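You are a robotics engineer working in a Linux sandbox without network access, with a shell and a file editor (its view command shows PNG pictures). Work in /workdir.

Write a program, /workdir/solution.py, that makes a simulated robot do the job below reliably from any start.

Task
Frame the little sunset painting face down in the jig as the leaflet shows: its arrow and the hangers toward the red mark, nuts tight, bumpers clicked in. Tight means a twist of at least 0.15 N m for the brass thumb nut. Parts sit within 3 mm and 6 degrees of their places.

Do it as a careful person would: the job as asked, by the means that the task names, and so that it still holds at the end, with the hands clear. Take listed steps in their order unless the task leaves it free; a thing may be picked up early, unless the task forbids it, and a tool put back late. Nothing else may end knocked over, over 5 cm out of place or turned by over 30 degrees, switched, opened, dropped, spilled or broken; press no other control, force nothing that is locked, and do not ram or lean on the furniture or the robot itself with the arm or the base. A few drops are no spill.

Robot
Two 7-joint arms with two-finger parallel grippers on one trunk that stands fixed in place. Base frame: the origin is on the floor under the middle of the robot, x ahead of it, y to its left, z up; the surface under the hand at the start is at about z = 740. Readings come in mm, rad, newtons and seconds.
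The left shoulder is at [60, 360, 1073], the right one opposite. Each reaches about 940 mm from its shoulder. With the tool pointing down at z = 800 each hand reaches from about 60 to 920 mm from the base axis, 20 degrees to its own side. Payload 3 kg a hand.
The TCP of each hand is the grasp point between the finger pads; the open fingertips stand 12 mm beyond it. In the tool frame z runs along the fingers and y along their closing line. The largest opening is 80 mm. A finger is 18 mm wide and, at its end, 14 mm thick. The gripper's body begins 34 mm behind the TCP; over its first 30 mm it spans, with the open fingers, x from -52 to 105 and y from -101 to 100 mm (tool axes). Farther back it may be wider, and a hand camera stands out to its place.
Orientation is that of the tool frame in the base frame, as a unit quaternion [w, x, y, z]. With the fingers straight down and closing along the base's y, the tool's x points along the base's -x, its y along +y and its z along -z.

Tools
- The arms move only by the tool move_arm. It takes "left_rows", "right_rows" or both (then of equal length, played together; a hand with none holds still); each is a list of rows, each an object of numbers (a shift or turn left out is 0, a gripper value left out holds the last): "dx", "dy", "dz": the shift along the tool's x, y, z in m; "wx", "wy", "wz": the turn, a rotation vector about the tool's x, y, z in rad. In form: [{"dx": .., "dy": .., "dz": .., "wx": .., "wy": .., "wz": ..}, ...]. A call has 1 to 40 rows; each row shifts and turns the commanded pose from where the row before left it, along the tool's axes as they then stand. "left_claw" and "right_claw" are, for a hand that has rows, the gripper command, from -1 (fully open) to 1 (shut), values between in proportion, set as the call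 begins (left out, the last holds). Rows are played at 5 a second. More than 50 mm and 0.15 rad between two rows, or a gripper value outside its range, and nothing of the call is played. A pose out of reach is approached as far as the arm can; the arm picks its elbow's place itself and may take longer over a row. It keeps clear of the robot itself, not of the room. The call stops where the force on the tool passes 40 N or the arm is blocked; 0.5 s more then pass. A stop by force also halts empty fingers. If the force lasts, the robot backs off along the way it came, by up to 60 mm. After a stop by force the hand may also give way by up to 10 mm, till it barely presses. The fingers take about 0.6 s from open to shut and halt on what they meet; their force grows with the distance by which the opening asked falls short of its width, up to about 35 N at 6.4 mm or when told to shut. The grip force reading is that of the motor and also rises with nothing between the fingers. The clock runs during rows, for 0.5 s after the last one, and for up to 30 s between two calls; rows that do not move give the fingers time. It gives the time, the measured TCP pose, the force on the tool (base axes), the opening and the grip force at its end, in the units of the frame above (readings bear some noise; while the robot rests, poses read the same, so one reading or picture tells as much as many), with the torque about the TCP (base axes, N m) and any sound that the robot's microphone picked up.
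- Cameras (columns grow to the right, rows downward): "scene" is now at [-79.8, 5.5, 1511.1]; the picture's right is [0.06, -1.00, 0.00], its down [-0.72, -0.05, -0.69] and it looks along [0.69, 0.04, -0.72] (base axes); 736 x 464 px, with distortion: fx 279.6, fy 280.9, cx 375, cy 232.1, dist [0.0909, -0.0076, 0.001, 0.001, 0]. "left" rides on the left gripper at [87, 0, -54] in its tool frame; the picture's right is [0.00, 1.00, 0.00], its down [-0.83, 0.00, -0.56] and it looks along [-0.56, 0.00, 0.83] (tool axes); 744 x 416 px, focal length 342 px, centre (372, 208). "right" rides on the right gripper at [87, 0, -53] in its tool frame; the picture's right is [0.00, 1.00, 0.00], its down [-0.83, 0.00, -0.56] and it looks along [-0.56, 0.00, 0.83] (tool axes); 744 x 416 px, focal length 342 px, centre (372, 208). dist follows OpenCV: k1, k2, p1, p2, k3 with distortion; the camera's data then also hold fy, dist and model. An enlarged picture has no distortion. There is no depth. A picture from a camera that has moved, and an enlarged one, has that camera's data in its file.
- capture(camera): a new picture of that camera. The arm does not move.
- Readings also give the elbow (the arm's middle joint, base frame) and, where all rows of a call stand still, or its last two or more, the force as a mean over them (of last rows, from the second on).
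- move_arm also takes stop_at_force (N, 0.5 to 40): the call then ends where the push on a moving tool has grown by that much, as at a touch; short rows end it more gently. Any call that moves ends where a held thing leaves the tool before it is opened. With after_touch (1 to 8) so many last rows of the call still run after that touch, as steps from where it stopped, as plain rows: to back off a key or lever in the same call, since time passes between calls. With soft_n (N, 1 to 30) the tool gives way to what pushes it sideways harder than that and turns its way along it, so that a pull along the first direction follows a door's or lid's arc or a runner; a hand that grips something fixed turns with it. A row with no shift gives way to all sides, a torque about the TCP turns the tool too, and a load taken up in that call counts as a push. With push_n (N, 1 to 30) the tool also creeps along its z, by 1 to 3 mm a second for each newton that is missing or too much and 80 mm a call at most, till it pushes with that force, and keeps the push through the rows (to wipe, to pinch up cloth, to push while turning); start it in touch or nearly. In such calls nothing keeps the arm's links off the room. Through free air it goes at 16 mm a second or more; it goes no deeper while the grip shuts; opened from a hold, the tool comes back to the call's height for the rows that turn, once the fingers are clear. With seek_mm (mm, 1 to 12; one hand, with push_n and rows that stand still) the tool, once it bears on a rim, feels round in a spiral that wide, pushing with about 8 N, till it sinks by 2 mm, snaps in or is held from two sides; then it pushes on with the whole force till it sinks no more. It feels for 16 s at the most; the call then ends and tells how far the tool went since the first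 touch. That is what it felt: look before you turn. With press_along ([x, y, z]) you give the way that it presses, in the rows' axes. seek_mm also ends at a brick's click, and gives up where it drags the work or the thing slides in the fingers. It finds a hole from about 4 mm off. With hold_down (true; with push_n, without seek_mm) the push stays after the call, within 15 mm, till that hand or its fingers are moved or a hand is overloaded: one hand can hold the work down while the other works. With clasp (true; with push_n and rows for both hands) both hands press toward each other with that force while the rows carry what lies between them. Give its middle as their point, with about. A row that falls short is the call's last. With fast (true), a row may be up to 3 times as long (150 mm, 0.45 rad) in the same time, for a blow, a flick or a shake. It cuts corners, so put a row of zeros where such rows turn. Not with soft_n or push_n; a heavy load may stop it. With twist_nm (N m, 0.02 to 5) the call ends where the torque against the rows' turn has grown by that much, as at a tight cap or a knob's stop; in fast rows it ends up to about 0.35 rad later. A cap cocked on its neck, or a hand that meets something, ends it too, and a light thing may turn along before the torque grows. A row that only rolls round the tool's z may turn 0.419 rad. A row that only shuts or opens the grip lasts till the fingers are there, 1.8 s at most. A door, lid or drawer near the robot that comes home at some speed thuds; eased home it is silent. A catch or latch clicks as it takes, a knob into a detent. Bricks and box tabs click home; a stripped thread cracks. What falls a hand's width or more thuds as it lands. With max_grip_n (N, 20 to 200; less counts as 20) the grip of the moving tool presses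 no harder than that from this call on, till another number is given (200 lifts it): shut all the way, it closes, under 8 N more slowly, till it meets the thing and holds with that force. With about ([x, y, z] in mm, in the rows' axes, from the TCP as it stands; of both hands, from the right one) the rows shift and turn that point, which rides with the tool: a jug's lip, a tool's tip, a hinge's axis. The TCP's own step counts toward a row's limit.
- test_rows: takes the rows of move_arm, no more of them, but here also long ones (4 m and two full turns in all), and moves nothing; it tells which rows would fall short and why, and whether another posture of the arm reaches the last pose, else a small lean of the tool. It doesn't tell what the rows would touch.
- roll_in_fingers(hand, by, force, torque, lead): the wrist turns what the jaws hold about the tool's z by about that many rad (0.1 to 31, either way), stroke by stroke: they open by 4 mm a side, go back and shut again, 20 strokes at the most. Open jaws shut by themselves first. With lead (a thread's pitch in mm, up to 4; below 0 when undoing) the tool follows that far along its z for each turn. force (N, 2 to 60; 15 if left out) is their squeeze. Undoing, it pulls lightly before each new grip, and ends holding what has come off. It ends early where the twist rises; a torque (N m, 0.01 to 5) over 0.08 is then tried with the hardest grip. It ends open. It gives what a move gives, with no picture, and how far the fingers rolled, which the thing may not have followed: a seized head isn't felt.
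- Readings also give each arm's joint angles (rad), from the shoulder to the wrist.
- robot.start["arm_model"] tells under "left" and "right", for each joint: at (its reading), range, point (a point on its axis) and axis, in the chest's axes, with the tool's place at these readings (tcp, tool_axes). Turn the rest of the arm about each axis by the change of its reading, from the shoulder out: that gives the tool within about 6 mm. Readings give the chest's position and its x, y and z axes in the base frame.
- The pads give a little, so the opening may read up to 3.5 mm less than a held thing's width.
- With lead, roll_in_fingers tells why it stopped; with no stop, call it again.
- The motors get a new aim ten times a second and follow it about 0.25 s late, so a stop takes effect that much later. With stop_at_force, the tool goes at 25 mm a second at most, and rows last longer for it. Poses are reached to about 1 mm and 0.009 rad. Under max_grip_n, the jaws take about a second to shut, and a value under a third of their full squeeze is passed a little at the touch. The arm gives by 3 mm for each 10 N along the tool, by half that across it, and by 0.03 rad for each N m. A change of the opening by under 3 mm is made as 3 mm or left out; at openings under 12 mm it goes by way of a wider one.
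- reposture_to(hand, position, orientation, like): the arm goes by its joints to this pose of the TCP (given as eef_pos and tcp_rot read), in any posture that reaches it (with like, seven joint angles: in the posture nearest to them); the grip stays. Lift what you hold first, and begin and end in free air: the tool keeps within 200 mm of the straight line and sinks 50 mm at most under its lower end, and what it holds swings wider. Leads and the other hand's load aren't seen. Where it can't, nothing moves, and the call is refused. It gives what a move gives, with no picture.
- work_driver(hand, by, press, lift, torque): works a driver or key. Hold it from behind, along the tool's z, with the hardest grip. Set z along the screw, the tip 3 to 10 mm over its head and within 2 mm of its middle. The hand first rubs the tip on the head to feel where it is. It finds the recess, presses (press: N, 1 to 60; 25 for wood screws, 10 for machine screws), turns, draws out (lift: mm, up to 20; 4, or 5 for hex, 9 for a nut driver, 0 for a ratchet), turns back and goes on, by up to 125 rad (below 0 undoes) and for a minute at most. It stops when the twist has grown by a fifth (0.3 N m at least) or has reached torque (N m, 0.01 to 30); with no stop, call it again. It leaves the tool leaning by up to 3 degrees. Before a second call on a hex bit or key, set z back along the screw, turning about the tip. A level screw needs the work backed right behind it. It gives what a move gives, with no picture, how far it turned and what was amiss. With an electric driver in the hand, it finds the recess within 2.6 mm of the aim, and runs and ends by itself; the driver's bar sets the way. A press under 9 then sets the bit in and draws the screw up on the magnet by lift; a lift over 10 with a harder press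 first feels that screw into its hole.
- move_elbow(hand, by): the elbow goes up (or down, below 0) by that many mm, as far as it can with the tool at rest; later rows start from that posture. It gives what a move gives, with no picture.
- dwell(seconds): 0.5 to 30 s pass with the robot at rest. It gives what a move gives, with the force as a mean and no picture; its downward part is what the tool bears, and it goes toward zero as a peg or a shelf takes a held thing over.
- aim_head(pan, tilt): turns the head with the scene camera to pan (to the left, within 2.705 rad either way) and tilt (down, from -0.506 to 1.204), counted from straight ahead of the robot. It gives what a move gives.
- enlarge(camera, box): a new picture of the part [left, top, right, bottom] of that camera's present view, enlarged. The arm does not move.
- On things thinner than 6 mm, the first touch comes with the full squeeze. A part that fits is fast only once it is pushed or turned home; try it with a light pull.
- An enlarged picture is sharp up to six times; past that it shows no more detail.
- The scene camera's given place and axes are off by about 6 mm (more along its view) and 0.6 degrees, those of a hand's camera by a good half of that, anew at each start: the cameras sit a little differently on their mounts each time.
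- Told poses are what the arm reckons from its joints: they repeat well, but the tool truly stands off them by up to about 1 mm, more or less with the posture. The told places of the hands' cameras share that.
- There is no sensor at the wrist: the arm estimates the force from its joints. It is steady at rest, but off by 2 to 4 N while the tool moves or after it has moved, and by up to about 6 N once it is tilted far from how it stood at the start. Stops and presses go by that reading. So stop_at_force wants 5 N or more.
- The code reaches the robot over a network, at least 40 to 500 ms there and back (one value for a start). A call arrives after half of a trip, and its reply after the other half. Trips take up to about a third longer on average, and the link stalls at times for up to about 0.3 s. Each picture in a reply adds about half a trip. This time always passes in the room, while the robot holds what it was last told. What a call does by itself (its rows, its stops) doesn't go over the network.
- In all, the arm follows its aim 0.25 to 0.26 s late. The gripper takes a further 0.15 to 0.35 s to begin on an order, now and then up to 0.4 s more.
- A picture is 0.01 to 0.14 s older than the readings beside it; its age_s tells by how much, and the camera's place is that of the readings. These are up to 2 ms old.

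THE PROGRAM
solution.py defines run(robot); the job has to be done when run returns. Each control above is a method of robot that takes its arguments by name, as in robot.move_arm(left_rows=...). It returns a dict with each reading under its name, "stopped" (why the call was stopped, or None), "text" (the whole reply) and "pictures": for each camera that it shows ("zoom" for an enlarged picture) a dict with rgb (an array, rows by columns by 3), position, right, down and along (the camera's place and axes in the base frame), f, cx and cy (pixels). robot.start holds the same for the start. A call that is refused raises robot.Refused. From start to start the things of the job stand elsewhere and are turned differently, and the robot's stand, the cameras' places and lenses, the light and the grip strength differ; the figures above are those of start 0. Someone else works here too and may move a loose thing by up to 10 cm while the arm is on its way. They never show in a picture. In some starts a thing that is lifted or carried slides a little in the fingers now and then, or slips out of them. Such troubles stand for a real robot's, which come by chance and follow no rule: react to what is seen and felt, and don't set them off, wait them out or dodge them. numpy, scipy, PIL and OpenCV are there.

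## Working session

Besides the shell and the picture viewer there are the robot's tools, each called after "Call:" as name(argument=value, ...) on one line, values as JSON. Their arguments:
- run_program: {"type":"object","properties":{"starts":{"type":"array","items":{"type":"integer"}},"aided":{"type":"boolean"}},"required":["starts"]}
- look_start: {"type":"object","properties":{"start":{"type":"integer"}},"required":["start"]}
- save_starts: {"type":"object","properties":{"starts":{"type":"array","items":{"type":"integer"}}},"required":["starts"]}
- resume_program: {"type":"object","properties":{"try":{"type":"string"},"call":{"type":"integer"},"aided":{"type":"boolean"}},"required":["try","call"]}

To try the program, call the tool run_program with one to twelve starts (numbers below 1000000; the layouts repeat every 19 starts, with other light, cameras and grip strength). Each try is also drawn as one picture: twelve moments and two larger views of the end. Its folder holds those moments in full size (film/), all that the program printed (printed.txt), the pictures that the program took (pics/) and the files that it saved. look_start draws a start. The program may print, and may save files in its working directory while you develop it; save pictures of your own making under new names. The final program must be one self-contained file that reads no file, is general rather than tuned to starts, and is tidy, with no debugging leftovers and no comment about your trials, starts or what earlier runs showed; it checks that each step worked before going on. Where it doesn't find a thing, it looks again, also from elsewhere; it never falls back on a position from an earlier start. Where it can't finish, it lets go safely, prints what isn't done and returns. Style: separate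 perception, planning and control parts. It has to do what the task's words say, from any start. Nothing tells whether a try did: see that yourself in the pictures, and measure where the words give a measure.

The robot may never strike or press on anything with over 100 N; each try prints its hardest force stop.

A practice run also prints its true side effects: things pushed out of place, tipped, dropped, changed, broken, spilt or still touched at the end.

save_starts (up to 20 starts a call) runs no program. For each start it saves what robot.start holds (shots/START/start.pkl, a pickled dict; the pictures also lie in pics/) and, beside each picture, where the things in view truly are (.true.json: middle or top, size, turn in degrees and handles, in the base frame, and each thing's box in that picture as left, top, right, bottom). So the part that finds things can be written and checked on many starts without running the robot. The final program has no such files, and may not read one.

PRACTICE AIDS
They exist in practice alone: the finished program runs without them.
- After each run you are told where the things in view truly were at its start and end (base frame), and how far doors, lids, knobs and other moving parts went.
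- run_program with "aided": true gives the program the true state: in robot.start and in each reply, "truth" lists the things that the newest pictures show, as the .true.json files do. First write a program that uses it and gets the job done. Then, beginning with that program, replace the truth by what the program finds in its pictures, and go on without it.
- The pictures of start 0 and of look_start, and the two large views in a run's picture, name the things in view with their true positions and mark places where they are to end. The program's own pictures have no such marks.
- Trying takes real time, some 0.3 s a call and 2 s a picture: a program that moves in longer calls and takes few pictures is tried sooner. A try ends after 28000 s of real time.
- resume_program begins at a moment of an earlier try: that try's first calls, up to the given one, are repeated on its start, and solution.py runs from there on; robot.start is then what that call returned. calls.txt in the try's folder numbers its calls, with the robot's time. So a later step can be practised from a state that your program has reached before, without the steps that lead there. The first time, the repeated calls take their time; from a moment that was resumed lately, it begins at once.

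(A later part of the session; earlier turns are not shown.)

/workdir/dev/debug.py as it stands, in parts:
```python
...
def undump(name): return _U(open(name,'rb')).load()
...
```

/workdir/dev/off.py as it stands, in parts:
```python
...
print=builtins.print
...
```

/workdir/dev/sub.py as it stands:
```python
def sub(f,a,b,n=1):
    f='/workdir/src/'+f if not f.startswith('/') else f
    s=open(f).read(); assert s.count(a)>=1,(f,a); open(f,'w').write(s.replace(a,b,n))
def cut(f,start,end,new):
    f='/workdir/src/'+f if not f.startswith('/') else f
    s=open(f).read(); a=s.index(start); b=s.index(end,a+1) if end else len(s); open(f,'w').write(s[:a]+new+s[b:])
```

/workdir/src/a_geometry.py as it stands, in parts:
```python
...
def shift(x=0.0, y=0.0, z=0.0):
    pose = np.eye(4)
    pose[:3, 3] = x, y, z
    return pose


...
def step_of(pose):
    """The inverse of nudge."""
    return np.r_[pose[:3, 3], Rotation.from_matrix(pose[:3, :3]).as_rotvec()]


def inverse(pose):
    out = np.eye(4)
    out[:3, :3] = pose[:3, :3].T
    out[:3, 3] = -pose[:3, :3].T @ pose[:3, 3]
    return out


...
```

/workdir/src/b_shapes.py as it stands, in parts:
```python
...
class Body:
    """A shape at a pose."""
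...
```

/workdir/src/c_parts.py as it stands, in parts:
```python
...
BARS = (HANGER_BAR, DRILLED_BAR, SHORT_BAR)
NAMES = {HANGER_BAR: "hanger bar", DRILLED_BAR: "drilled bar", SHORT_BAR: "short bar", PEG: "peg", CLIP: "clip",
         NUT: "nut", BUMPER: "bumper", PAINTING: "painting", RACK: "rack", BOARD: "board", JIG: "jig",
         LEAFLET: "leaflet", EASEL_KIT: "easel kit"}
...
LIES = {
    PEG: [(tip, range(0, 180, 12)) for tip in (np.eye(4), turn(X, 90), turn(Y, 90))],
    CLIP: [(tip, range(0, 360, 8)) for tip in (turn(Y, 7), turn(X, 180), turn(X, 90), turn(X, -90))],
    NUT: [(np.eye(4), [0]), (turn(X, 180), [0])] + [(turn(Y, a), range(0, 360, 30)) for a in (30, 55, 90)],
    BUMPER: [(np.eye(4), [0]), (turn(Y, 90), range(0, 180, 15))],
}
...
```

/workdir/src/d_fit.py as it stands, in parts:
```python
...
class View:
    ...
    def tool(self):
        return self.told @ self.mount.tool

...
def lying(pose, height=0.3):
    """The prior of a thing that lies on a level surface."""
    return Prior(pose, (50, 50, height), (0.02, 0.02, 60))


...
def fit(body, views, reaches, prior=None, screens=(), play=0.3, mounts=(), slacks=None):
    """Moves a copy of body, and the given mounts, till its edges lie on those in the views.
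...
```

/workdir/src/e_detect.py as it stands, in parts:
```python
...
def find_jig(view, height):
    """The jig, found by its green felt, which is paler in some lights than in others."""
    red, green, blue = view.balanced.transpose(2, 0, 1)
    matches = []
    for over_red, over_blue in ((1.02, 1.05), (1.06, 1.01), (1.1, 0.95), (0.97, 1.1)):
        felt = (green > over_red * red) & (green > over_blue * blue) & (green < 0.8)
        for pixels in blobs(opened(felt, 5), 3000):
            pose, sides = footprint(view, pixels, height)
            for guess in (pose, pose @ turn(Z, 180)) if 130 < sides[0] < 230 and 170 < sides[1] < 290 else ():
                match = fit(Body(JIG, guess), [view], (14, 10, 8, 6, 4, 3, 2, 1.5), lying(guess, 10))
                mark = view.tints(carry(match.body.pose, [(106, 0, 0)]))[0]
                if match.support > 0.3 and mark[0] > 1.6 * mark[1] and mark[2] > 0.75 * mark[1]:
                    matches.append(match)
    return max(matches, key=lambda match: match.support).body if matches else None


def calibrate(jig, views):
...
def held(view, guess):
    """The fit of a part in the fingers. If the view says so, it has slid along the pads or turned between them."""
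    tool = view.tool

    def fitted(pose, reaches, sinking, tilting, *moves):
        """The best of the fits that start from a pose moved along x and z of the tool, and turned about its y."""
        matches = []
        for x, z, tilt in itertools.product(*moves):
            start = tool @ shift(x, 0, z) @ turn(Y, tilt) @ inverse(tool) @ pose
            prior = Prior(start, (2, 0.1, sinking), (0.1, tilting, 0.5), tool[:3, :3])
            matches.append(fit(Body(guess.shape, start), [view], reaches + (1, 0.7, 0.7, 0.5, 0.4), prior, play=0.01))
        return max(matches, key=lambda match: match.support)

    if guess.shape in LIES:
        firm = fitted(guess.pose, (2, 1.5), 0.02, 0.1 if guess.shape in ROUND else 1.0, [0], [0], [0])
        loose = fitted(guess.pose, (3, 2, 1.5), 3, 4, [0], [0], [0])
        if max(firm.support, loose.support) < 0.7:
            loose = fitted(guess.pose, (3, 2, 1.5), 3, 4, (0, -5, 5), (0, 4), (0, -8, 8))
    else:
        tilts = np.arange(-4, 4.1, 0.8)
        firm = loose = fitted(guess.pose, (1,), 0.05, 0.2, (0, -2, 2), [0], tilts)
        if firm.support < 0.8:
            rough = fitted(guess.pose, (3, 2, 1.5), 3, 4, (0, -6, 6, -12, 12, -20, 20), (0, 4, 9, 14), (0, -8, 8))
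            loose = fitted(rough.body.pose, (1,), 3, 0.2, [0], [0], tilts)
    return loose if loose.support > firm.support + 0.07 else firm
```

View /tmp/a.png

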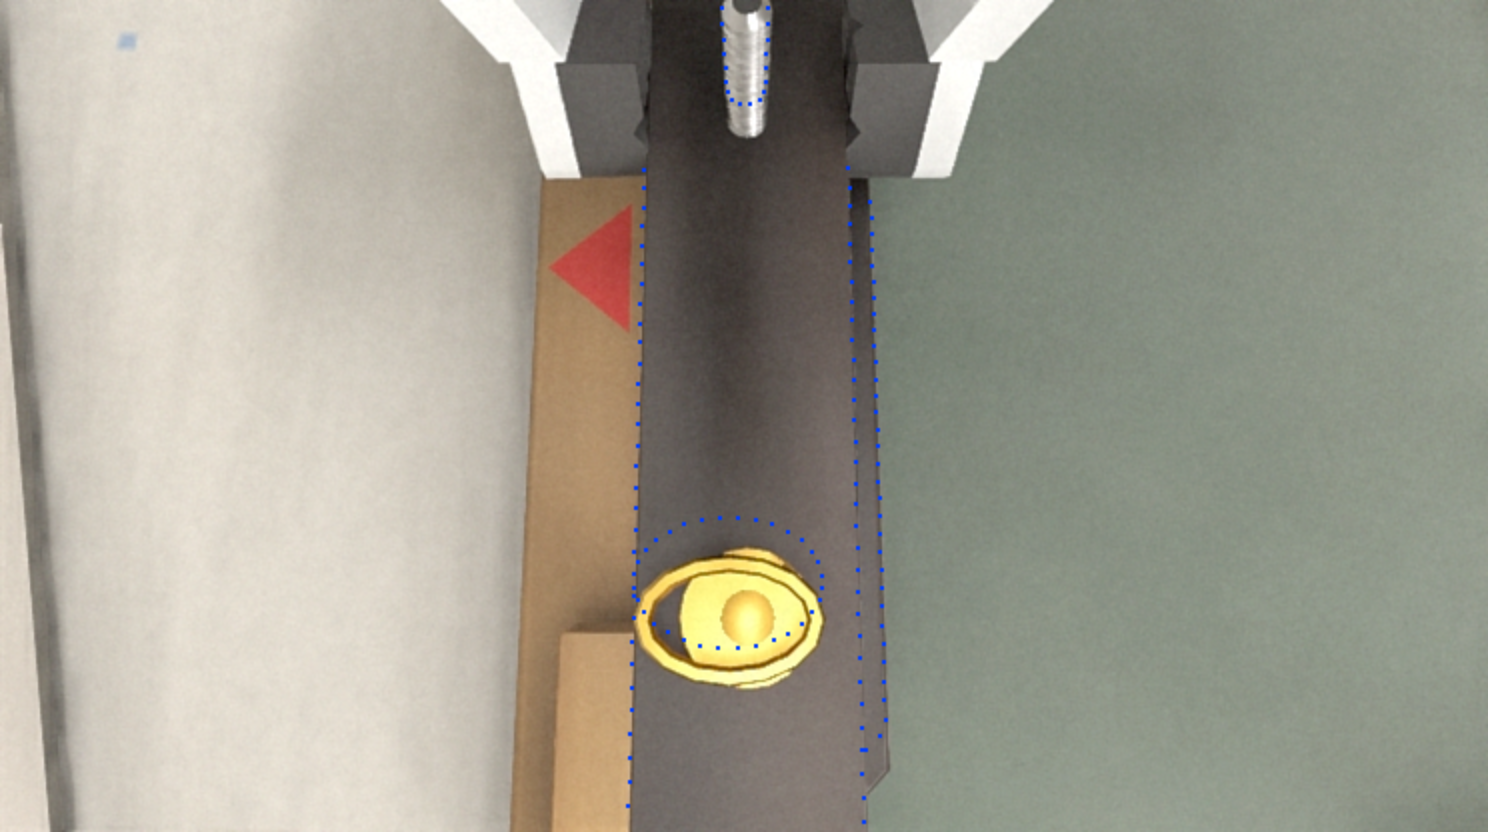

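```bash
cd /workdir && cat > /tmp/e2.py <<'E'
exec(open('/workdir/dev/sub.py').read())
sub('e_detect.py','''    tool = view.tool

    def fitted(pose, reaches, sinking''','''    tool = view.tool

    def worth(match):
        """The long edges of a large thing show wherever it has slid to, so that the others count for more."""
        return match.support * (1 if guess.shape in LIES else (1 + match.balance) / 2)

    def fitted(pose, reaches, sinking''')
sub('e_detect.py','''        return max(matches, key=lambda match: match.support)

    if guess.shape in LIES:''','''        return max(matches, key=worth)

    if guess.shape in LIES:''')
sub('e_detect.py','        if firm.support < 0.8:\n','        if worth(firm) < 0.8:\n')
sub('e_detect.py','return loose if loose.support > firm.support + 0.07 else firm','return loose if worth(loose) > worth(firm) + 0.07 else firm')
E
python3 /tmp/e2.py; cat > /tmp/t6.py <<'E'
exec(open('/workdir/dev/off.py').read())
rng=np.random.default_rng(0)
part=int(sys.argv[1])
for s in list(range(120,132))[part::2]:
  for f in sorted(glob.glob(f'/workdir/runs/044_start{s}/d*load_*bar.pkl')+glob.glob(f'/workdir/runs/044_start{s}/d*load_painting.pkl')):
    v,(b,)=undump(f); t=time.time()
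    m=held(v,b); e=step_of(inverse(b.pose)@m.body.pose)*K
    d=np.array([rng.uniform(-5,5),0,-rng.uniform(0,5)])
    g=Body(b.shape,v.tool@shift(*d)@inverse(v.tool)@m.body.pose)
    m2=held(v,g); e2=step_of(inverse(m.body.pose)@m2.body.pose)*K
    flag='<<<' if np.abs(e).max()>1 or np.abs(e2).max()>1.2 or m.credit<0.55 else ''
    if flag: print(s,os.path.basename(f)[:-4],f"{m.support:.2f}/{m.balance:.2f}",e.round(1),'| pert',d.round(1),f"{m2.support:.2f}/{m2.balance:.2f}",e2.round(1),f"{time.time()-t:.1f}s",flush=True)
    else: print('.',end='',flush=True)
E
(OMP_NUM_THREADS=1 timeout 550 python3 /tmp/t6.py 0 > /tmp/o0 2>&1 &  OMP_NUM_THREADS=1 timeout 550 python3 /tmp/t6.py 1 > /tmp/o1 2>&1; wait); cat /tmp/o0; echo; cat /tmp/o1
```

```text
120 d003_load_hanger_bar 0.70/0.34 [-2.1  0.   0.  -0.  -0.4 -0. ] | pert [ 1.4  0.  -1.3] 0.68/0.35 [-0.4  0.   1.4 -0.   1.2 -0. ] 4.8s
120 d004_load_hanger_bar 0.69/0.29 [-2.  -0.   0.1 -0.   0.   0. ] | pert [-4.6  0.  -0.1] 0.64/0.36 [-4.  -0.   0.  -0.  -0.3  0. ] 5.2s
120 d005_load_hanger_bar 0.71/0.27 [0.3 0.  0.1 0.  0.2 0. ] | pert [ 3.1  0.  -4.6] 0.76/0.29 [29.4  0.   0.1  0.1 -0.1  0. ] 5.5s
120 d006_load_hanger_bar 0.68/0.25 [ 0.2 -0.  -0.   0.  -0.1  0. ] | pert [ 1.1  0.  -3.6] 0.71/0.32 [28.6  0.   0.2 -0.   0.2 -0. ] 5.2s
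120 d012_load_hanger_bar 0.77/0.84 [-0.7  0.   0.4  0.  -2.6  0.5] | pert [ 0.4  0.  -4.7] 0.80/0.92 [ 0.1  0.  -0.1  0.  -0.   0.1] 4.7s
120 d013_load_hanger_bar 0.76/0.96 [ 0.   0.   0.5  0.1 -3.3  0.6] | pert [ 3.2  0.  -0. ] 0.77/0.94 [-0.1 -0.   0.   0.   0.1  0.1] 4.7s
120 d017_load_drilled_bar 0.92/0.91 [ 0.6  0.1  1.7  0.  -1.5  0.1] | pert [ 3.6  0.  -0.2] 0.91/0.95 [-0.   0.   0.2  0.  -0.1  0. ] 2.8s
120 d018_load_drilled_bar 0.92/0.96 [ 0.6  0.1  1.9  0.  -1.8  0.1] | pert [ 2.3  0.  -0.9] 0.92/0.96 [ 0.  0.  0.  0. -0.  0.] 4.8s
120 d019_load_drilled_bar 0.93/0.92 [ 0.6  0.1  1.9  0.  -1.8  0.1] | pert [ 3.6  0.  -2.7] 0.93/0.92 [ 0.   0.   0.1  0.  -0.1  0. ] 4.8s
....120 d075_load_painting 0.80/0.91 [-0.  0.  0.  0.  0.  0.] | pert [ 5.   0.  -4.9] 0.86/0.94 [-34.7  -0.   -0.   -0.   -0.1   0.2] 2.7s
.122 d003_load_hanger_bar 0.83/0.96 [ 0.1  0.1  0.1  0.   1.  -0.2] | pert [ 1.9  0.  -1.9] 0.83/0.95 [ 0.5 -0.   0.6  0.  -0.1  0.1] 3.1s
.122 d009_load_hanger_bar 0.88/0.97 [ 0.3 -0.   0.1  0.   0.7  0. ] | pert [ 0.3  0.  -1.6] 0.81/0.99 [-0.4  0.   1.6 -0.   1.3 -0. ] 1.0s
.....122 d024_load_short_bar 0.89/0.98 [-0.2 -0.1 -0.4 -0.   0.6 -0. ] | pert [-2.7  0.  -3.1] 0.90/0.98 [ 0.2  0.   1.3 -0.  -1.2 -0. ] 2.4s
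122 d075_load_painting 0.88/0.87 [ 0.  0. -0.  0. -0.  0.] | pert [-4.2  0.  -4.2] 0.86/0.99 [-24.8   0.3   0.   -0.   -0.    1.4] 2.1s
.124 d003_load_hanger_bar 0.70/0.21 [-0.5 -0.  -0.  -0.  -0.4  0.1] | pert [ 3.8  0.  -0.3] 0.71/0.20 [ 1.1 -0.   0.3 -0.   0.3 -0. ] 5.2s
124 d004_load_hanger_bar 0.70/0.20 [-2.5 -0.1 -0.2 -0.   0.   0. ] | pert [-1.6  0.  -0.8] 0.69/0.33 [-0.   0.   0.7 -0.   0.4  0. ] 5.1s
124 d005_load_hanger_bar 0.71/0.24 [-2.6 -0.1 -0.1 -0.  -0.3  0.1] | pert [-0.5  0.  -4. ] 0.73/0.23 [-0.4 -0.1 -0.  -0.1  0.2  0. ] 5.0s
124 d006_load_hanger_bar 0.72/0.16 [ 0.6 -0.  -0.  -0.  -0.   0. ] | pert [-2.7  0.  -0.3] 0.72/0.26 [-4.3 -0.   0.6 -0.   0.5  0. ] 5.2s
124 d015_load_hanger_bar 0.91/0.87 [ 2.  0. -0. -0.  0. -0.] | pert [-1.  0. -1.] 0.90/0.98 [-0.7  0.   1.  -0.   1.3 -0.1] 1.0s
124 d016_load_hanger_bar 0.89/0.88 [ 2.1 -0.  -0.  -0.1  0.   0. ] | pert [-4.1  0.  -2.9] 0.89/0.97 [-0.6  0.   1.3 -0.1  1.3 -0. ] 3.0s
.......124 d034_load_short_bar 0.84/0.98 [-0.2 -0.  -0.4 -0.   0.6  0. ] | pert [ 4.5  0.  -2.3] 0.81/0.91 [-0.2  0.   3.   0.  -2.  -0. ] 2.5s
..124 d088_load_painting 0.56/0.56 [ 0.  -0.1 -0.   0.1 -0.  -0. ] | pert [-0.9  0.  -3.7] 0.57/0.63 [ 0.3 -0.1 -0.6 -0.1 -1.3 -0.1] 6.5s
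..........126 d071_load_painting 0.85/0.90 [ 0.1  0.  -0.   0.  -0.   0.1] | pert [-0.6  0.  -4.7] 0.89/0.93 [ 0.3 -1.2 -0.1 -0.  -0.1 -0.1] 2.0s
.128 d007_load_hanger_bar 0.92/0.82 [ 1.6  0.   0.1 -0.   0.2 -0. ] | pert [ 1.1  0.  -0.1] 0.92/0.83 [-0.1  0.   0.2 -0.   0.2 -0. ] 0.9s
128 d008_load_hanger_bar 0.88/0.93 [ 1.3  0.   0.1  0.   0.6 -0. ] | pert [ 2.2  0.  -0.1] 0.90/0.91 [ 0.1  0.   0.1 -0.  -0.  -0. ] 0.9s
128 d012_load_drilled_bar 0.95/1.00 [ 0.7 -0.1  2.2 -0.1 -2.1 -0.1] | pert [ 2.6  0.  -2.6] 0.95/0.99 [ 0.  -0.   0.1 -0.1 -0.  -0. ] 4.1s
128 d013_load_drilled_bar 0.94/0.99 [ 0.6 -0.1  2.2 -0.1 -2.1 -0.1] | pert [ 4.3  0.  -0.3] 0.89/0.97 [-0.3 -0.   0.3 -0.1  0.1  0. ] 2.5s
128 d014_load_drilled_bar 0.95/0.98 [ 0.7 -0.1  2.1 -0.1 -2.  -0.1] | pert [ 3.4  0.  -0.3] 0.92/1.00 [-0.1 -0.   0.3 -0.  -0.1 -0. ] 2.5s
..128 d023_load_short_bar 0.86/0.87 [ 0.1  0.   0.1 -0.  -0.2  0. ] | pert [-2.4  0.  -1.2] 0.90/0.93 [ 0.1 -0.   1.2 -0.  -0.8 -0. ] 0.8s
....130 d007_load_hanger_bar 0.84/0.88 [ 3.9 -0.  -1.1 -0.  -1.   0. ] | pert [-2.1  0.  -2.1] 0.73/0.97 [-2.1  0.2  1.9  0.2  3.8 -0.4] 4.1s
130 d008_load_hanger_bar 0.85/0.88 [ 4.4 -0.  -1.3 -0.1 -1.5  0. ] | pert [ 3.2  0.  -3.1] 0.85/0.89 [ 0. -0. -0. -0. -0.  0.] 4.1s
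130 d009_load_hanger_bar 0.85/0.82 [ 3.7 -0.  -0.9 -0.1 -1.2  0. ] | pert [ 4.6  0.  -1.8] 0.78/0.92 [-0.1  0.1  2.   0.   3.1 -0.2] 4.0s
.
121 d011_load_hanger_bar 0.88/0.85 [ 1.2  0.   0.  -0.   0.2 -0. ] | pert [ 1.4  0.  -1.3] 0.87/0.99 [-0.1 -0.   0.8 -0.1  0.5 -0. ] 2.8s
121 d012_load_hanger_bar 0.88/0.87 [ 1.3 -0.   0.   0.   0.3  0. ] | pert [-4.6  0.  -0.1] 0.74/0.93 [ 1.6  0.2  1.8  0.1 -0.5  0.2] 2.8s
........123 d007_load_hanger_bar 0.81/0.89 [ 0.  -0.   0.  -0.   0.3 -0. ] | pert [-4.7  0.  -0.6] 0.80/0.97 [-2.1  0.   0.9  0.   2.5 -0.4] 4.7s
123 d008_load_hanger_bar 0.81/0.99 [ 1.3  0.   0.1  0.1  2.2 -0.3] | pert [ 1.7  0.  -3.2] 0.73/0.89 [ 0.9  0.   3.2 -0.   1.2  0.3] 2.8s
123 d012_load_drilled_bar 0.93/0.80 [-0.1  0.   0.  -0.   0.1  0. ] | pert [ 1.2  0.  -1.9] 0.84/0.92 [ 0.5  0.   1.9 -0.  -1.6  0. ] 0.9s
....123 d023_load_short_bar 0.88/0.85 [ 0.1  0.   0.  -0.  -0.3  0.1] | pert [ 0.3  0.  -1.6] 0.80/0.96 [ 0.1  0.   1.5  0.  -0.8 -0.1] 2.9s
...125 d004_load_hanger_bar 0.92/0.92 [0.5 0.  0.  0.  0.3 0. ] | pert [ 0.9  0.  -1.7] 0.81/0.98 [-0.6  0.   1.7  0.   1.5 -0. ] 1.0s
...125 d014_load_short_bar 0.79/0.94 [-0.1  0.   0.   0.   0.2 -0. ] | pert [ 2.9  0.  -1.2] 0.87/0.83 [ 1.9 -0.  -3.1  0.  -4.1  0.2] 4.4s
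125 d015_load_short_bar 0.79/0.86 [-0.2  0.   0.   0.   0.4 -0.1] | pert [ 3.8  0.  -0.3] 0.86/0.83 [ 1.3 -0.  -1.9  0.  -2.6  0.2] 4.3s
....127 d011_load_hanger_bar 0.75/0.98 [ 0.4  0.   0.1  0.   1.8 -0.3] | pert [-4.1  0.  -2.9] 0.76/0.87 [ 1.4  0.1  1.4  0.  -0.4  0.2] 5.5s
127 d012_load_hanger_bar 0.89/0.84 [ 1.4 -0.   0.   0.   0.3  0. ] | pert [-2.   0.  -3.4] 0.89/0.97 [-0.3  0.   1.1 -0.   0.9 -0. ] 3.3s
...127 d022_load_short_bar 0.83/0.84 [-0.   0.  -0.   0.   0.1  0. ] | pert [-0.6  0.  -4.8] 0.83/0.87 [ 0.2  0.   1.3  0.  -1.2 -0. ] 4.9s
...127 d076_load_painting 0.85/1.00 [-17.8   0.8   0.    0.   -0.3   2.8] | pert [ 2.6  0.  -2.5] 0.85/0.98 [-4.6 -0.   0.  -0.   0.  -0.2] 3.5s
.129 d007_load_hanger_bar 0.81/0.98 [ 0.   0.   0.   0.1  1.9 -0.2] | pert [-0.9  0.  -3.7] 0.84/0.89 [ 1.3  0.   1.2 -0.1 -0.6  0.2] 3.2s
129 d008_load_hanger_bar 0.81/0.75 [ 1.8 -0.   0.  -0.  -0.1  0. ] | pert [ 2.1  0.  -4.7] 0.84/0.85 [-0.3 -0.   1.  -0.   0.9  0. ] 5.3s
129 d012_load_drilled_bar 0.80/0.98 [-1. -0. -0. -0.  1.  0.] | pert [-3.9  0.  -3.6] 0.89/0.85 [ 1.1  0.1  0.8  0.  -1.9  0. ] 5.0s
......129 d072_load_painting 0.81/0.97 [ 0. -0.  0.  0. -0. -0.] | pert [ 3.   0.  -4.6] 0.72/0.92 [ 2.2  0.1  0.9  0.4 -1.3 -0.1] 6.2s
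131 d007_load_hanger_bar 0.91/0.82 [ 1.1  0.   0.  -0.   0.1 -0. ] | pert [-2.3  0.  -2.7] 0.89/0.93 [-0.4  0.   0.6 -0.   0.8 -0. ] 2.9s
.131 d012_load_drilled_bar 0.79/0.98 [ 0.   0.   0.1 -0.  -0.   0. ] | pert [-4.6  0.  -3.7] 0.81/1.00 [-1.7  0.1  1.6  0.   0.9 -0.2] 4.3s
.......
```

```bash
cd /workdir && for s in 121 122 123 124 125 126 127 128 129 131; do echo == $s; grep -h "hanger.bar" runs/044_start$s/log.txt | grep -v "examine\|sighted" | cut -c1-100 | tail -6; done; grep -h "drilled.bar" runs/044_start128/log.txt | head -8
```

```text
== 121
[80 d8] hanger bar [512. 469. 760.] left lean 0 w26 -> ('bar', 0)
  d011_load_hanger_bar s=0.92 [-0.6  0.1  0.  -0.  -0.4  0. ]
  d012_load_hanger_bar s=0.92 [-0.1 -0.   0.  -0.  -0.1 -0. ]
  d013_seated_hanger_bar s=0.83 [-0.1 -0.5  0.  -0.  -0.   0.1]
== 122
  d003_load_hanger_bar s=0.87 [-1.   0.1 -0.   0.   0.2  0.3]
Setback: the hanger bar slipped out of the fingers.
[66 d5] hanger bar [525. 516. 761.] left lean 0 w26 -> ('bar', 0)
  d008_load_hanger_bar s=0.95 [-1.   0.   0.   0.   0.3 -0.4]
  d009_load_hanger_bar s=0.95 [ 0.2 -0.  -0.  -0.  -0.4  0. ]
  d010_seated_hanger_bar s=0.86 [ 0.5 -0.3  0.  -0.  -0.   0. ]
== 123
[63 d4] hanger bar [750. 472. 760.] left lean 0 w26 -> ('bar', 0)
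  d007_load_hanger_bar s=0.84 [ 2.2  0.   0.  -0.  -1.8  0.2]
  d008_load_hanger_bar s=0.77 [-2.8 -0.   0.1 -0.  -0.3  0. ]
  d009_seated_hanger_bar s=0.87 [ 0.3 -0.4  0.  -0.  -0.   0.1]
== 124
[101 d10] hanger bar [754. 448. 760.] left lean 0 w26 -> ('bar', 0)
[104 d11] hanger bar [770. 448. 760.] left lean 0 w26 -> ('bar', 0)
[107 d12] hanger bar [785. 448. 760.] left lean 0 w26 -> ('bar', 0)
  d015_load_hanger_bar s=0.91 [-2.  -0.1  0.  -0.  -0.7 -0.3]
  d016_load_hanger_bar s=0.92 [-0.1 -0.2  0.  -0.1 -0.   0.1]
  d017_seated_hanger_bar s=0.83 [ 0.5 -0.4  0.  -0.  -0.   0.1]
== 125
[47 d0] hanger bar [650. 342. 760.] left lean 0 w26 -> ('bar', 0)
  d003_load_hanger_bar s=0.88 [-1.2  0.   0.   0.   0.3 -0.1]
  d004_load_hanger_bar s=0.96 [ 0.2 -0.   0.   0.  -0.1  0. ]
  d005_seated_hanger_bar s=0.91 [ 0.1 -0.3  0.  -0.  -0.  -0. ]
== 126
[63 d4] hanger bar [611. 459. 760.] left lean 0 w26 -> ('bar', 0)
  d007_load_hanger_bar s=0.93 [-0.5  0.1 -0.1  0.  -0.2 -0.1]
  d008_load_hanger_bar s=0.97 [ 0.1 -0.  -0.  -0.   0.1  0.1]
  d009_seated_hanger_bar s=0.89 [ 0.7 -0.6 -0.  -0.  -0.  -0. ]
== 127
[80 d8] hanger bar [601. 488. 760.] left lean 0 w26 -> ('bar', 0)
  d011_load_hanger_bar s=0.83 [-0.9  0.1 -0.  -0.  -1.3  0.2]
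  d012_load_hanger_bar s=0.95 [-1.  -0.  -3.9 -0.   1.3 -0.3]
  d013_seated_hanger_bar s=0.87 [ 0.6 -0.5  0.  -0.  -0.   0. ]
== 128
[63 d4] hanger bar [718. 426. 761.] left lean 0 w26 -> ('bar', 0)
  d007_load_hanger_bar s=0.97 [-1.6 -0.   0.  -0.  -0.2  0. ]
  d008_load_hanger_bar s=0.96 [ 0. -0.  0. -0.  0.  0.]
  d009_seated_hanger_bar s=0.89 [ 0.4 -0.6 -0.  -0.  -0.   0. ]
== 129
[63 d4] hanger bar [499. 384. 760.] left lean 0 w26 -> ('bar', 0)
  d007_load_hanger_bar s=0.90 [-0.5  0.1  0.  -0.  -0.7  0.1]
  d008_load_hanger_bar s=0.88 [-0.2  0.   0.  -0.   0.4 -0. ]
  d009_seated_hanger_bar s=0.85 [-0.8 -0.5  0.  -0.  -0.   0. ]
== 131
[63 d4] hanger bar [571. 539. 761.] left lean 0 w26 -> ('bar', 0)
  d007_load_hanger_bar s=0.95 [-1.1  0.1  0.  -0.  -0.   0.1]
  d008_load_hanger_bar s=0.94 [ 0.  -0.1  0.  -0.1 -0.   0. ]
  d009_seated_hanger_bar s=0.89 [ 0.7 -0.5 -0.  -0.  -0.  -0. ]
[87 d9] drilled bar [748. 252. 761.] left lean 0 w26 -> ('bar', 2)
  d010_examine_drilled_bar s=0.94 [-0.  -0.5 -0.2  0.  -0.   0. ]
  d011_examine_drilled_bar s=0.92 [ 0.   0.1 -0.  -0.   0.  -0. ]
  d012_load_drilled_bar s=0.87 [-0.4  0.1  0.   0.   1.6 -0.1]
  d013_load_drilled_bar s=0.87 [ 0.1  0.   0.  -0.  -0.1  0.1]
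  d014_load_drilled_bar s=0.88 [-0.1  0.   0.  -0.   0.5  0.1]
  d015_seated_drilled_bar s=0.89 [-0.2 -0.6  0.  -0.  -0.   0.1]
  d030_sighted_drilled_bar s=0.89 [-0.6  1.  -0.   0.   0.  -0.1]
```

```bash
cd /workdir && cat > /tmp/e3.py <<'E'
exec(open('/workdir/dev/sub.py').read())
sub('e_detect.py','''        """The long edges of a large thing show wherever it has slid to, so that the others count for more."""
        return match.support * (1 if guess.shape in LIES else (1 + match.balance) / 2)''','''        """The long edges of a bar show wherever it has slid to, so that its other edges count for more."""
        return match.support * ((1 + match.balance) / 2 if guess.shape in BARS else 1)''')
E
python3 /tmp/e3.py; cat > /tmp/t7.py <<'E'
exec(open('/workdir/dev/off.py').read())
part=int(sys.argv[1])
# examine of bars: credit of stored fits
for s in list(range(120,132))[part::2]:
  out=[]
  for f in sorted(glob.glob(f'/workdir/runs/044_start{s}/d*examine_*bar.pkl')+glob.glob(f'/workdir/runs/044_start{s}/d*seated_*bar.pkl')):
    v,(b,)=undump(f)
    m=fit(b,[v],(1.5,1),lying(b.pose,1))
    out.append(f"{os.path.basename(f)[1:6]}{NAMES[b.shape][0]}:{m.support:.2f}/{m.balance:.2f}"+('<<' if m.credit<0.55 else ''))
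  print(s,*out)
E
(OMP_NUM_THREADS=1 timeout 550 python3 /tmp/t7.py 0 > /tmp/o0 2>&1 &  OMP_NUM_THREADS=1 timeout 550 python3 /tmp/t7.py 1 > /tmp/o1 2>&1; wait); cat /tmp/o0; echo; cat /tmp/o1; ls runs/032_start3 runs/034_start3 2>&1 | head -20; ls shots | head -50 | tr '\n' ' '
```

```text
120 001_eh:0.88/0.86 002_eh:0.47/0.17<< 007_sh:0.26/0.59<< 010_eh:0.77/0.94 011_eh:0.67/0.77 014_sh:0.74/0.91 015_ed:0.94/0.91 016_ed:0.92/0.90 020_sd:0.88/0.98 021_es:0.90/0.93 022_es:0.84/0.79 025_ss:0.83/0.84 026_es:0.91/0.91 027_es:0.86/0.85 030_ss:0.83/0.81
122 001_eh:0.85/0.85 002_eh:0.84/0.81 006_eh:0.84/0.86 007_eh:0.84/0.83 010_sh:0.83/0.85 011_ed:0.92/0.95 012_ed:0.90/0.90 015_sd:0.86/0.99 016_es:0.90/0.83 017_es:0.84/0.77 020_ss:0.85/0.96 021_es:0.89/0.90 022_es:0.90/0.93 025_ss:0.77/0.64
124 001_eh:0.82/0.87 002_eh:0.48/0.11<< 007_eh:0.49/0.03<< 010_eh:0.52/0.07<< 011_eh:0.61/0.14<< 012_eh:0.83/0.86 013_eh:0.81/0.84 014_eh:0.78/0.78 017_sh:0.80/0.76 018_ed:0.92/0.93 019_ed:0.87/0.92 024_sd:0.86/0.95 025_es:0.84/0.89 026_es:0.81/0.87 029_ss:0.81/0.92 030_es:0.90/0.94 031_es:0.86/0.92 032_es:0.88/0.91 035_ss:0.71/0.57
126 005_eh:0.86/0.84 006_eh:0.84/0.83 009_sh:0.86/0.81 010_ed:0.93/0.91 011_ed:0.90/0.89 014_sd:0.89/0.96 015_es:0.89/0.87 016_es:0.89/0.88 019_ss:0.83/0.89 020_es:0.91/0.83 021_es:0.88/0.84 024_ss:0.89/0.94
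128 005_eh:0.90/0.76 006_eh:0.88/0.75 009_sh:0.86/0.83 010_ed:0.94/0.90 011_ed:0.92/0.90 015_sd:0.90/0.97 016_es:0.91/0.91 017_es:0.84/0.75 020_ss:0.80/0.92 021_es:0.90/0.84 022_es:0.87/0.83 025_ss:0.86/0.82
130 004_eh:0.84/0.92 005_eh:0.81/0.71 010_eh:0.86/0.90 013_eh:0.86/0.91 014_eh:0.86/0.83

121 009_eh:0.88/0.78 010_eh:0.84/0.76 013_sh:0.80/0.81 014_ed:0.91/0.95 015_ed:0.87/0.95 018_sd:0.84/0.95 019_es:0.88/0.83 020_es:0.80/0.80 023_ss:0.71/0.91 024_es:0.83/0.84 025_es:0.83/0.88 028_ss:0.81/0.86
123 005_eh:0.84/0.86 006_eh:0.81/0.85 009_sh:0.82/0.77 010_ed:0.93/0.93 011_ed:0.90/0.90 014_sd:0.88/0.98 015_es:0.88/0.83 016_es:0.86/0.86 019_ss:0.78/0.94 020_es:0.88/0.82 021_es:0.85/0.86 024_ss:0.83/0.78
125 001_eh:0.87/0.79 002_eh:0.87/0.86 005_sh:0.85/0.82 006_ed:0.87/0.93 007_ed:0.89/0.92 010_sd:0.90/0.92 011_es:0.89/0.91 012_es:0.88/0.86 016_ss:0.86/0.98 017_es:0.90/0.85 018_es:0.43/0.43<< 021_es:0.90/0.87 022_es:0.90/0.83 025_ss:0.87/0.86
127 009_eh:0.85/0.87 010_eh:0.84/0.83 013_sh:0.83/0.79 014_ed:0.93/0.92 015_ed:0.91/0.95 018_sd:0.86/0.99 019_es:0.89/0.89 020_es:0.88/0.92 024_ss:0.80/0.95 025_es:0.89/0.84 026_es:0.88/0.84 029_ss:0.80/0.75
129 005_eh:0.86/0.83 006_eh:0.84/0.83 009_sh:0.81/0.80 010_ed:0.93/0.92 011_ed:0.89/0.93 014_sd:0.87/0.99 015_es:0.88/0.83 016_es:0.85/0.90 019_ss:0.79/0.96 020_es:0.88/0.83 021_es:0.86/0.82 024_ss:0.84/0.84
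131 005_eh:0.84/0.86 006_eh:0.85/0.84 009_sh:0.85/0.82 010_ed:0.95/0.95 011_ed:0.93/0.92 014_sd:0.89/0.94 015_es:0.88/0.83 016_es:0.88/0.88 019_ss:0.88/0.93 020_es:0.90/0.84 021_es:0.85/0.84 024_ss:0.84/0.85
ls: cannot access 'runs/034_start3': No such file or directory
runs/032_start3:
calls.txt
ck_survey.pkl
film.png
printed.txt
solution.py
0 1 10 100 101 102 103 104 105 106 107 108 109 11 110 111 112 113 114 115 116 117 118 119 12 13 14 15 16 17 18 2 3 4 5 6 7 8 9 
```

```bash
cd /workdir && cat runs/03[5-9]_*/printed.txt runs/04*_*/printed.txt | grep "^Setback" | sort | uniq -c | sort -rn; ls -d runs/03[5-9]_* runs/04*_* | wc -l; for d in runs/04*_*; do n=$(grep -c "slipped" $d/printed.txt); [ $n -gt 0 ] && echo $d $(grep "slipped" $d/printed.txt | sed 's/Setback: the //; s/ slipped.*/,/'); done
```

```text
     26 Setback: neither hand gets at the clip.
     11 Setback: the right arm does not get where it should.
     11 Setback: the peg does not go into its place.
     11 Setback: the bumper is not where it was.
     11 Setback: neither hand gets at the hanger bar.
      8 Setback: the nut is not where it was.
      6 Setback: the short bar is not where it was.
      6 Setback: the nut slipped out of the fingers.
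      5 Setback: the peg is not in its place.
      5 Setback: the peg does not go home.
      5 Setback: the hanger bar slipped out of the fingers.
      5 Setback: the hanger bar does not go down into the jig.
      5 Setback: the clip is not where it was.
      5 Setback: neither hand gets at the drilled bar.
      4 Setback: the fingers missed the clip.
      4 Setback: the clip slipped out of the fingers.
      3 Setback: the short bar slipped out of the fingers.
      3 Setback: the peg slipped out of the fingers.
      3 Setback: the nut is not tight yet.
      3 Setback: the hanger bar is not where it was.
      3 Setback: something is in the way of the nut.
      2 Setback: the peg is not where it was.
      2 Setback: the painting is not in its place.
      2 Setback: the drilled bar slipped out of the fingers.
      2 Setback: the drilled bar does not go down into the jig.
      1 Setback: the peg sits askew in the fingers.
      1 Setback: the nut is not in its place.
      1 Setback: the hanger bar is not in its place.
      1 Setback: the drilled bar is not where it was.
      1 Setback: the drilled bar is not in its place.
      1 Setback: something is in the way of the peg.
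      1 Setback: something is in the way of the clip.
46
runs/042_start42 clip, clip,
runs/042_start43 peg,
runs/042_start46 drilled bar,
runs/043_start50 clip,
runs/044_start122 hanger bar,
runs/044_start125 nut, nut, nut,
runs/044_start130 hanger bar,
```

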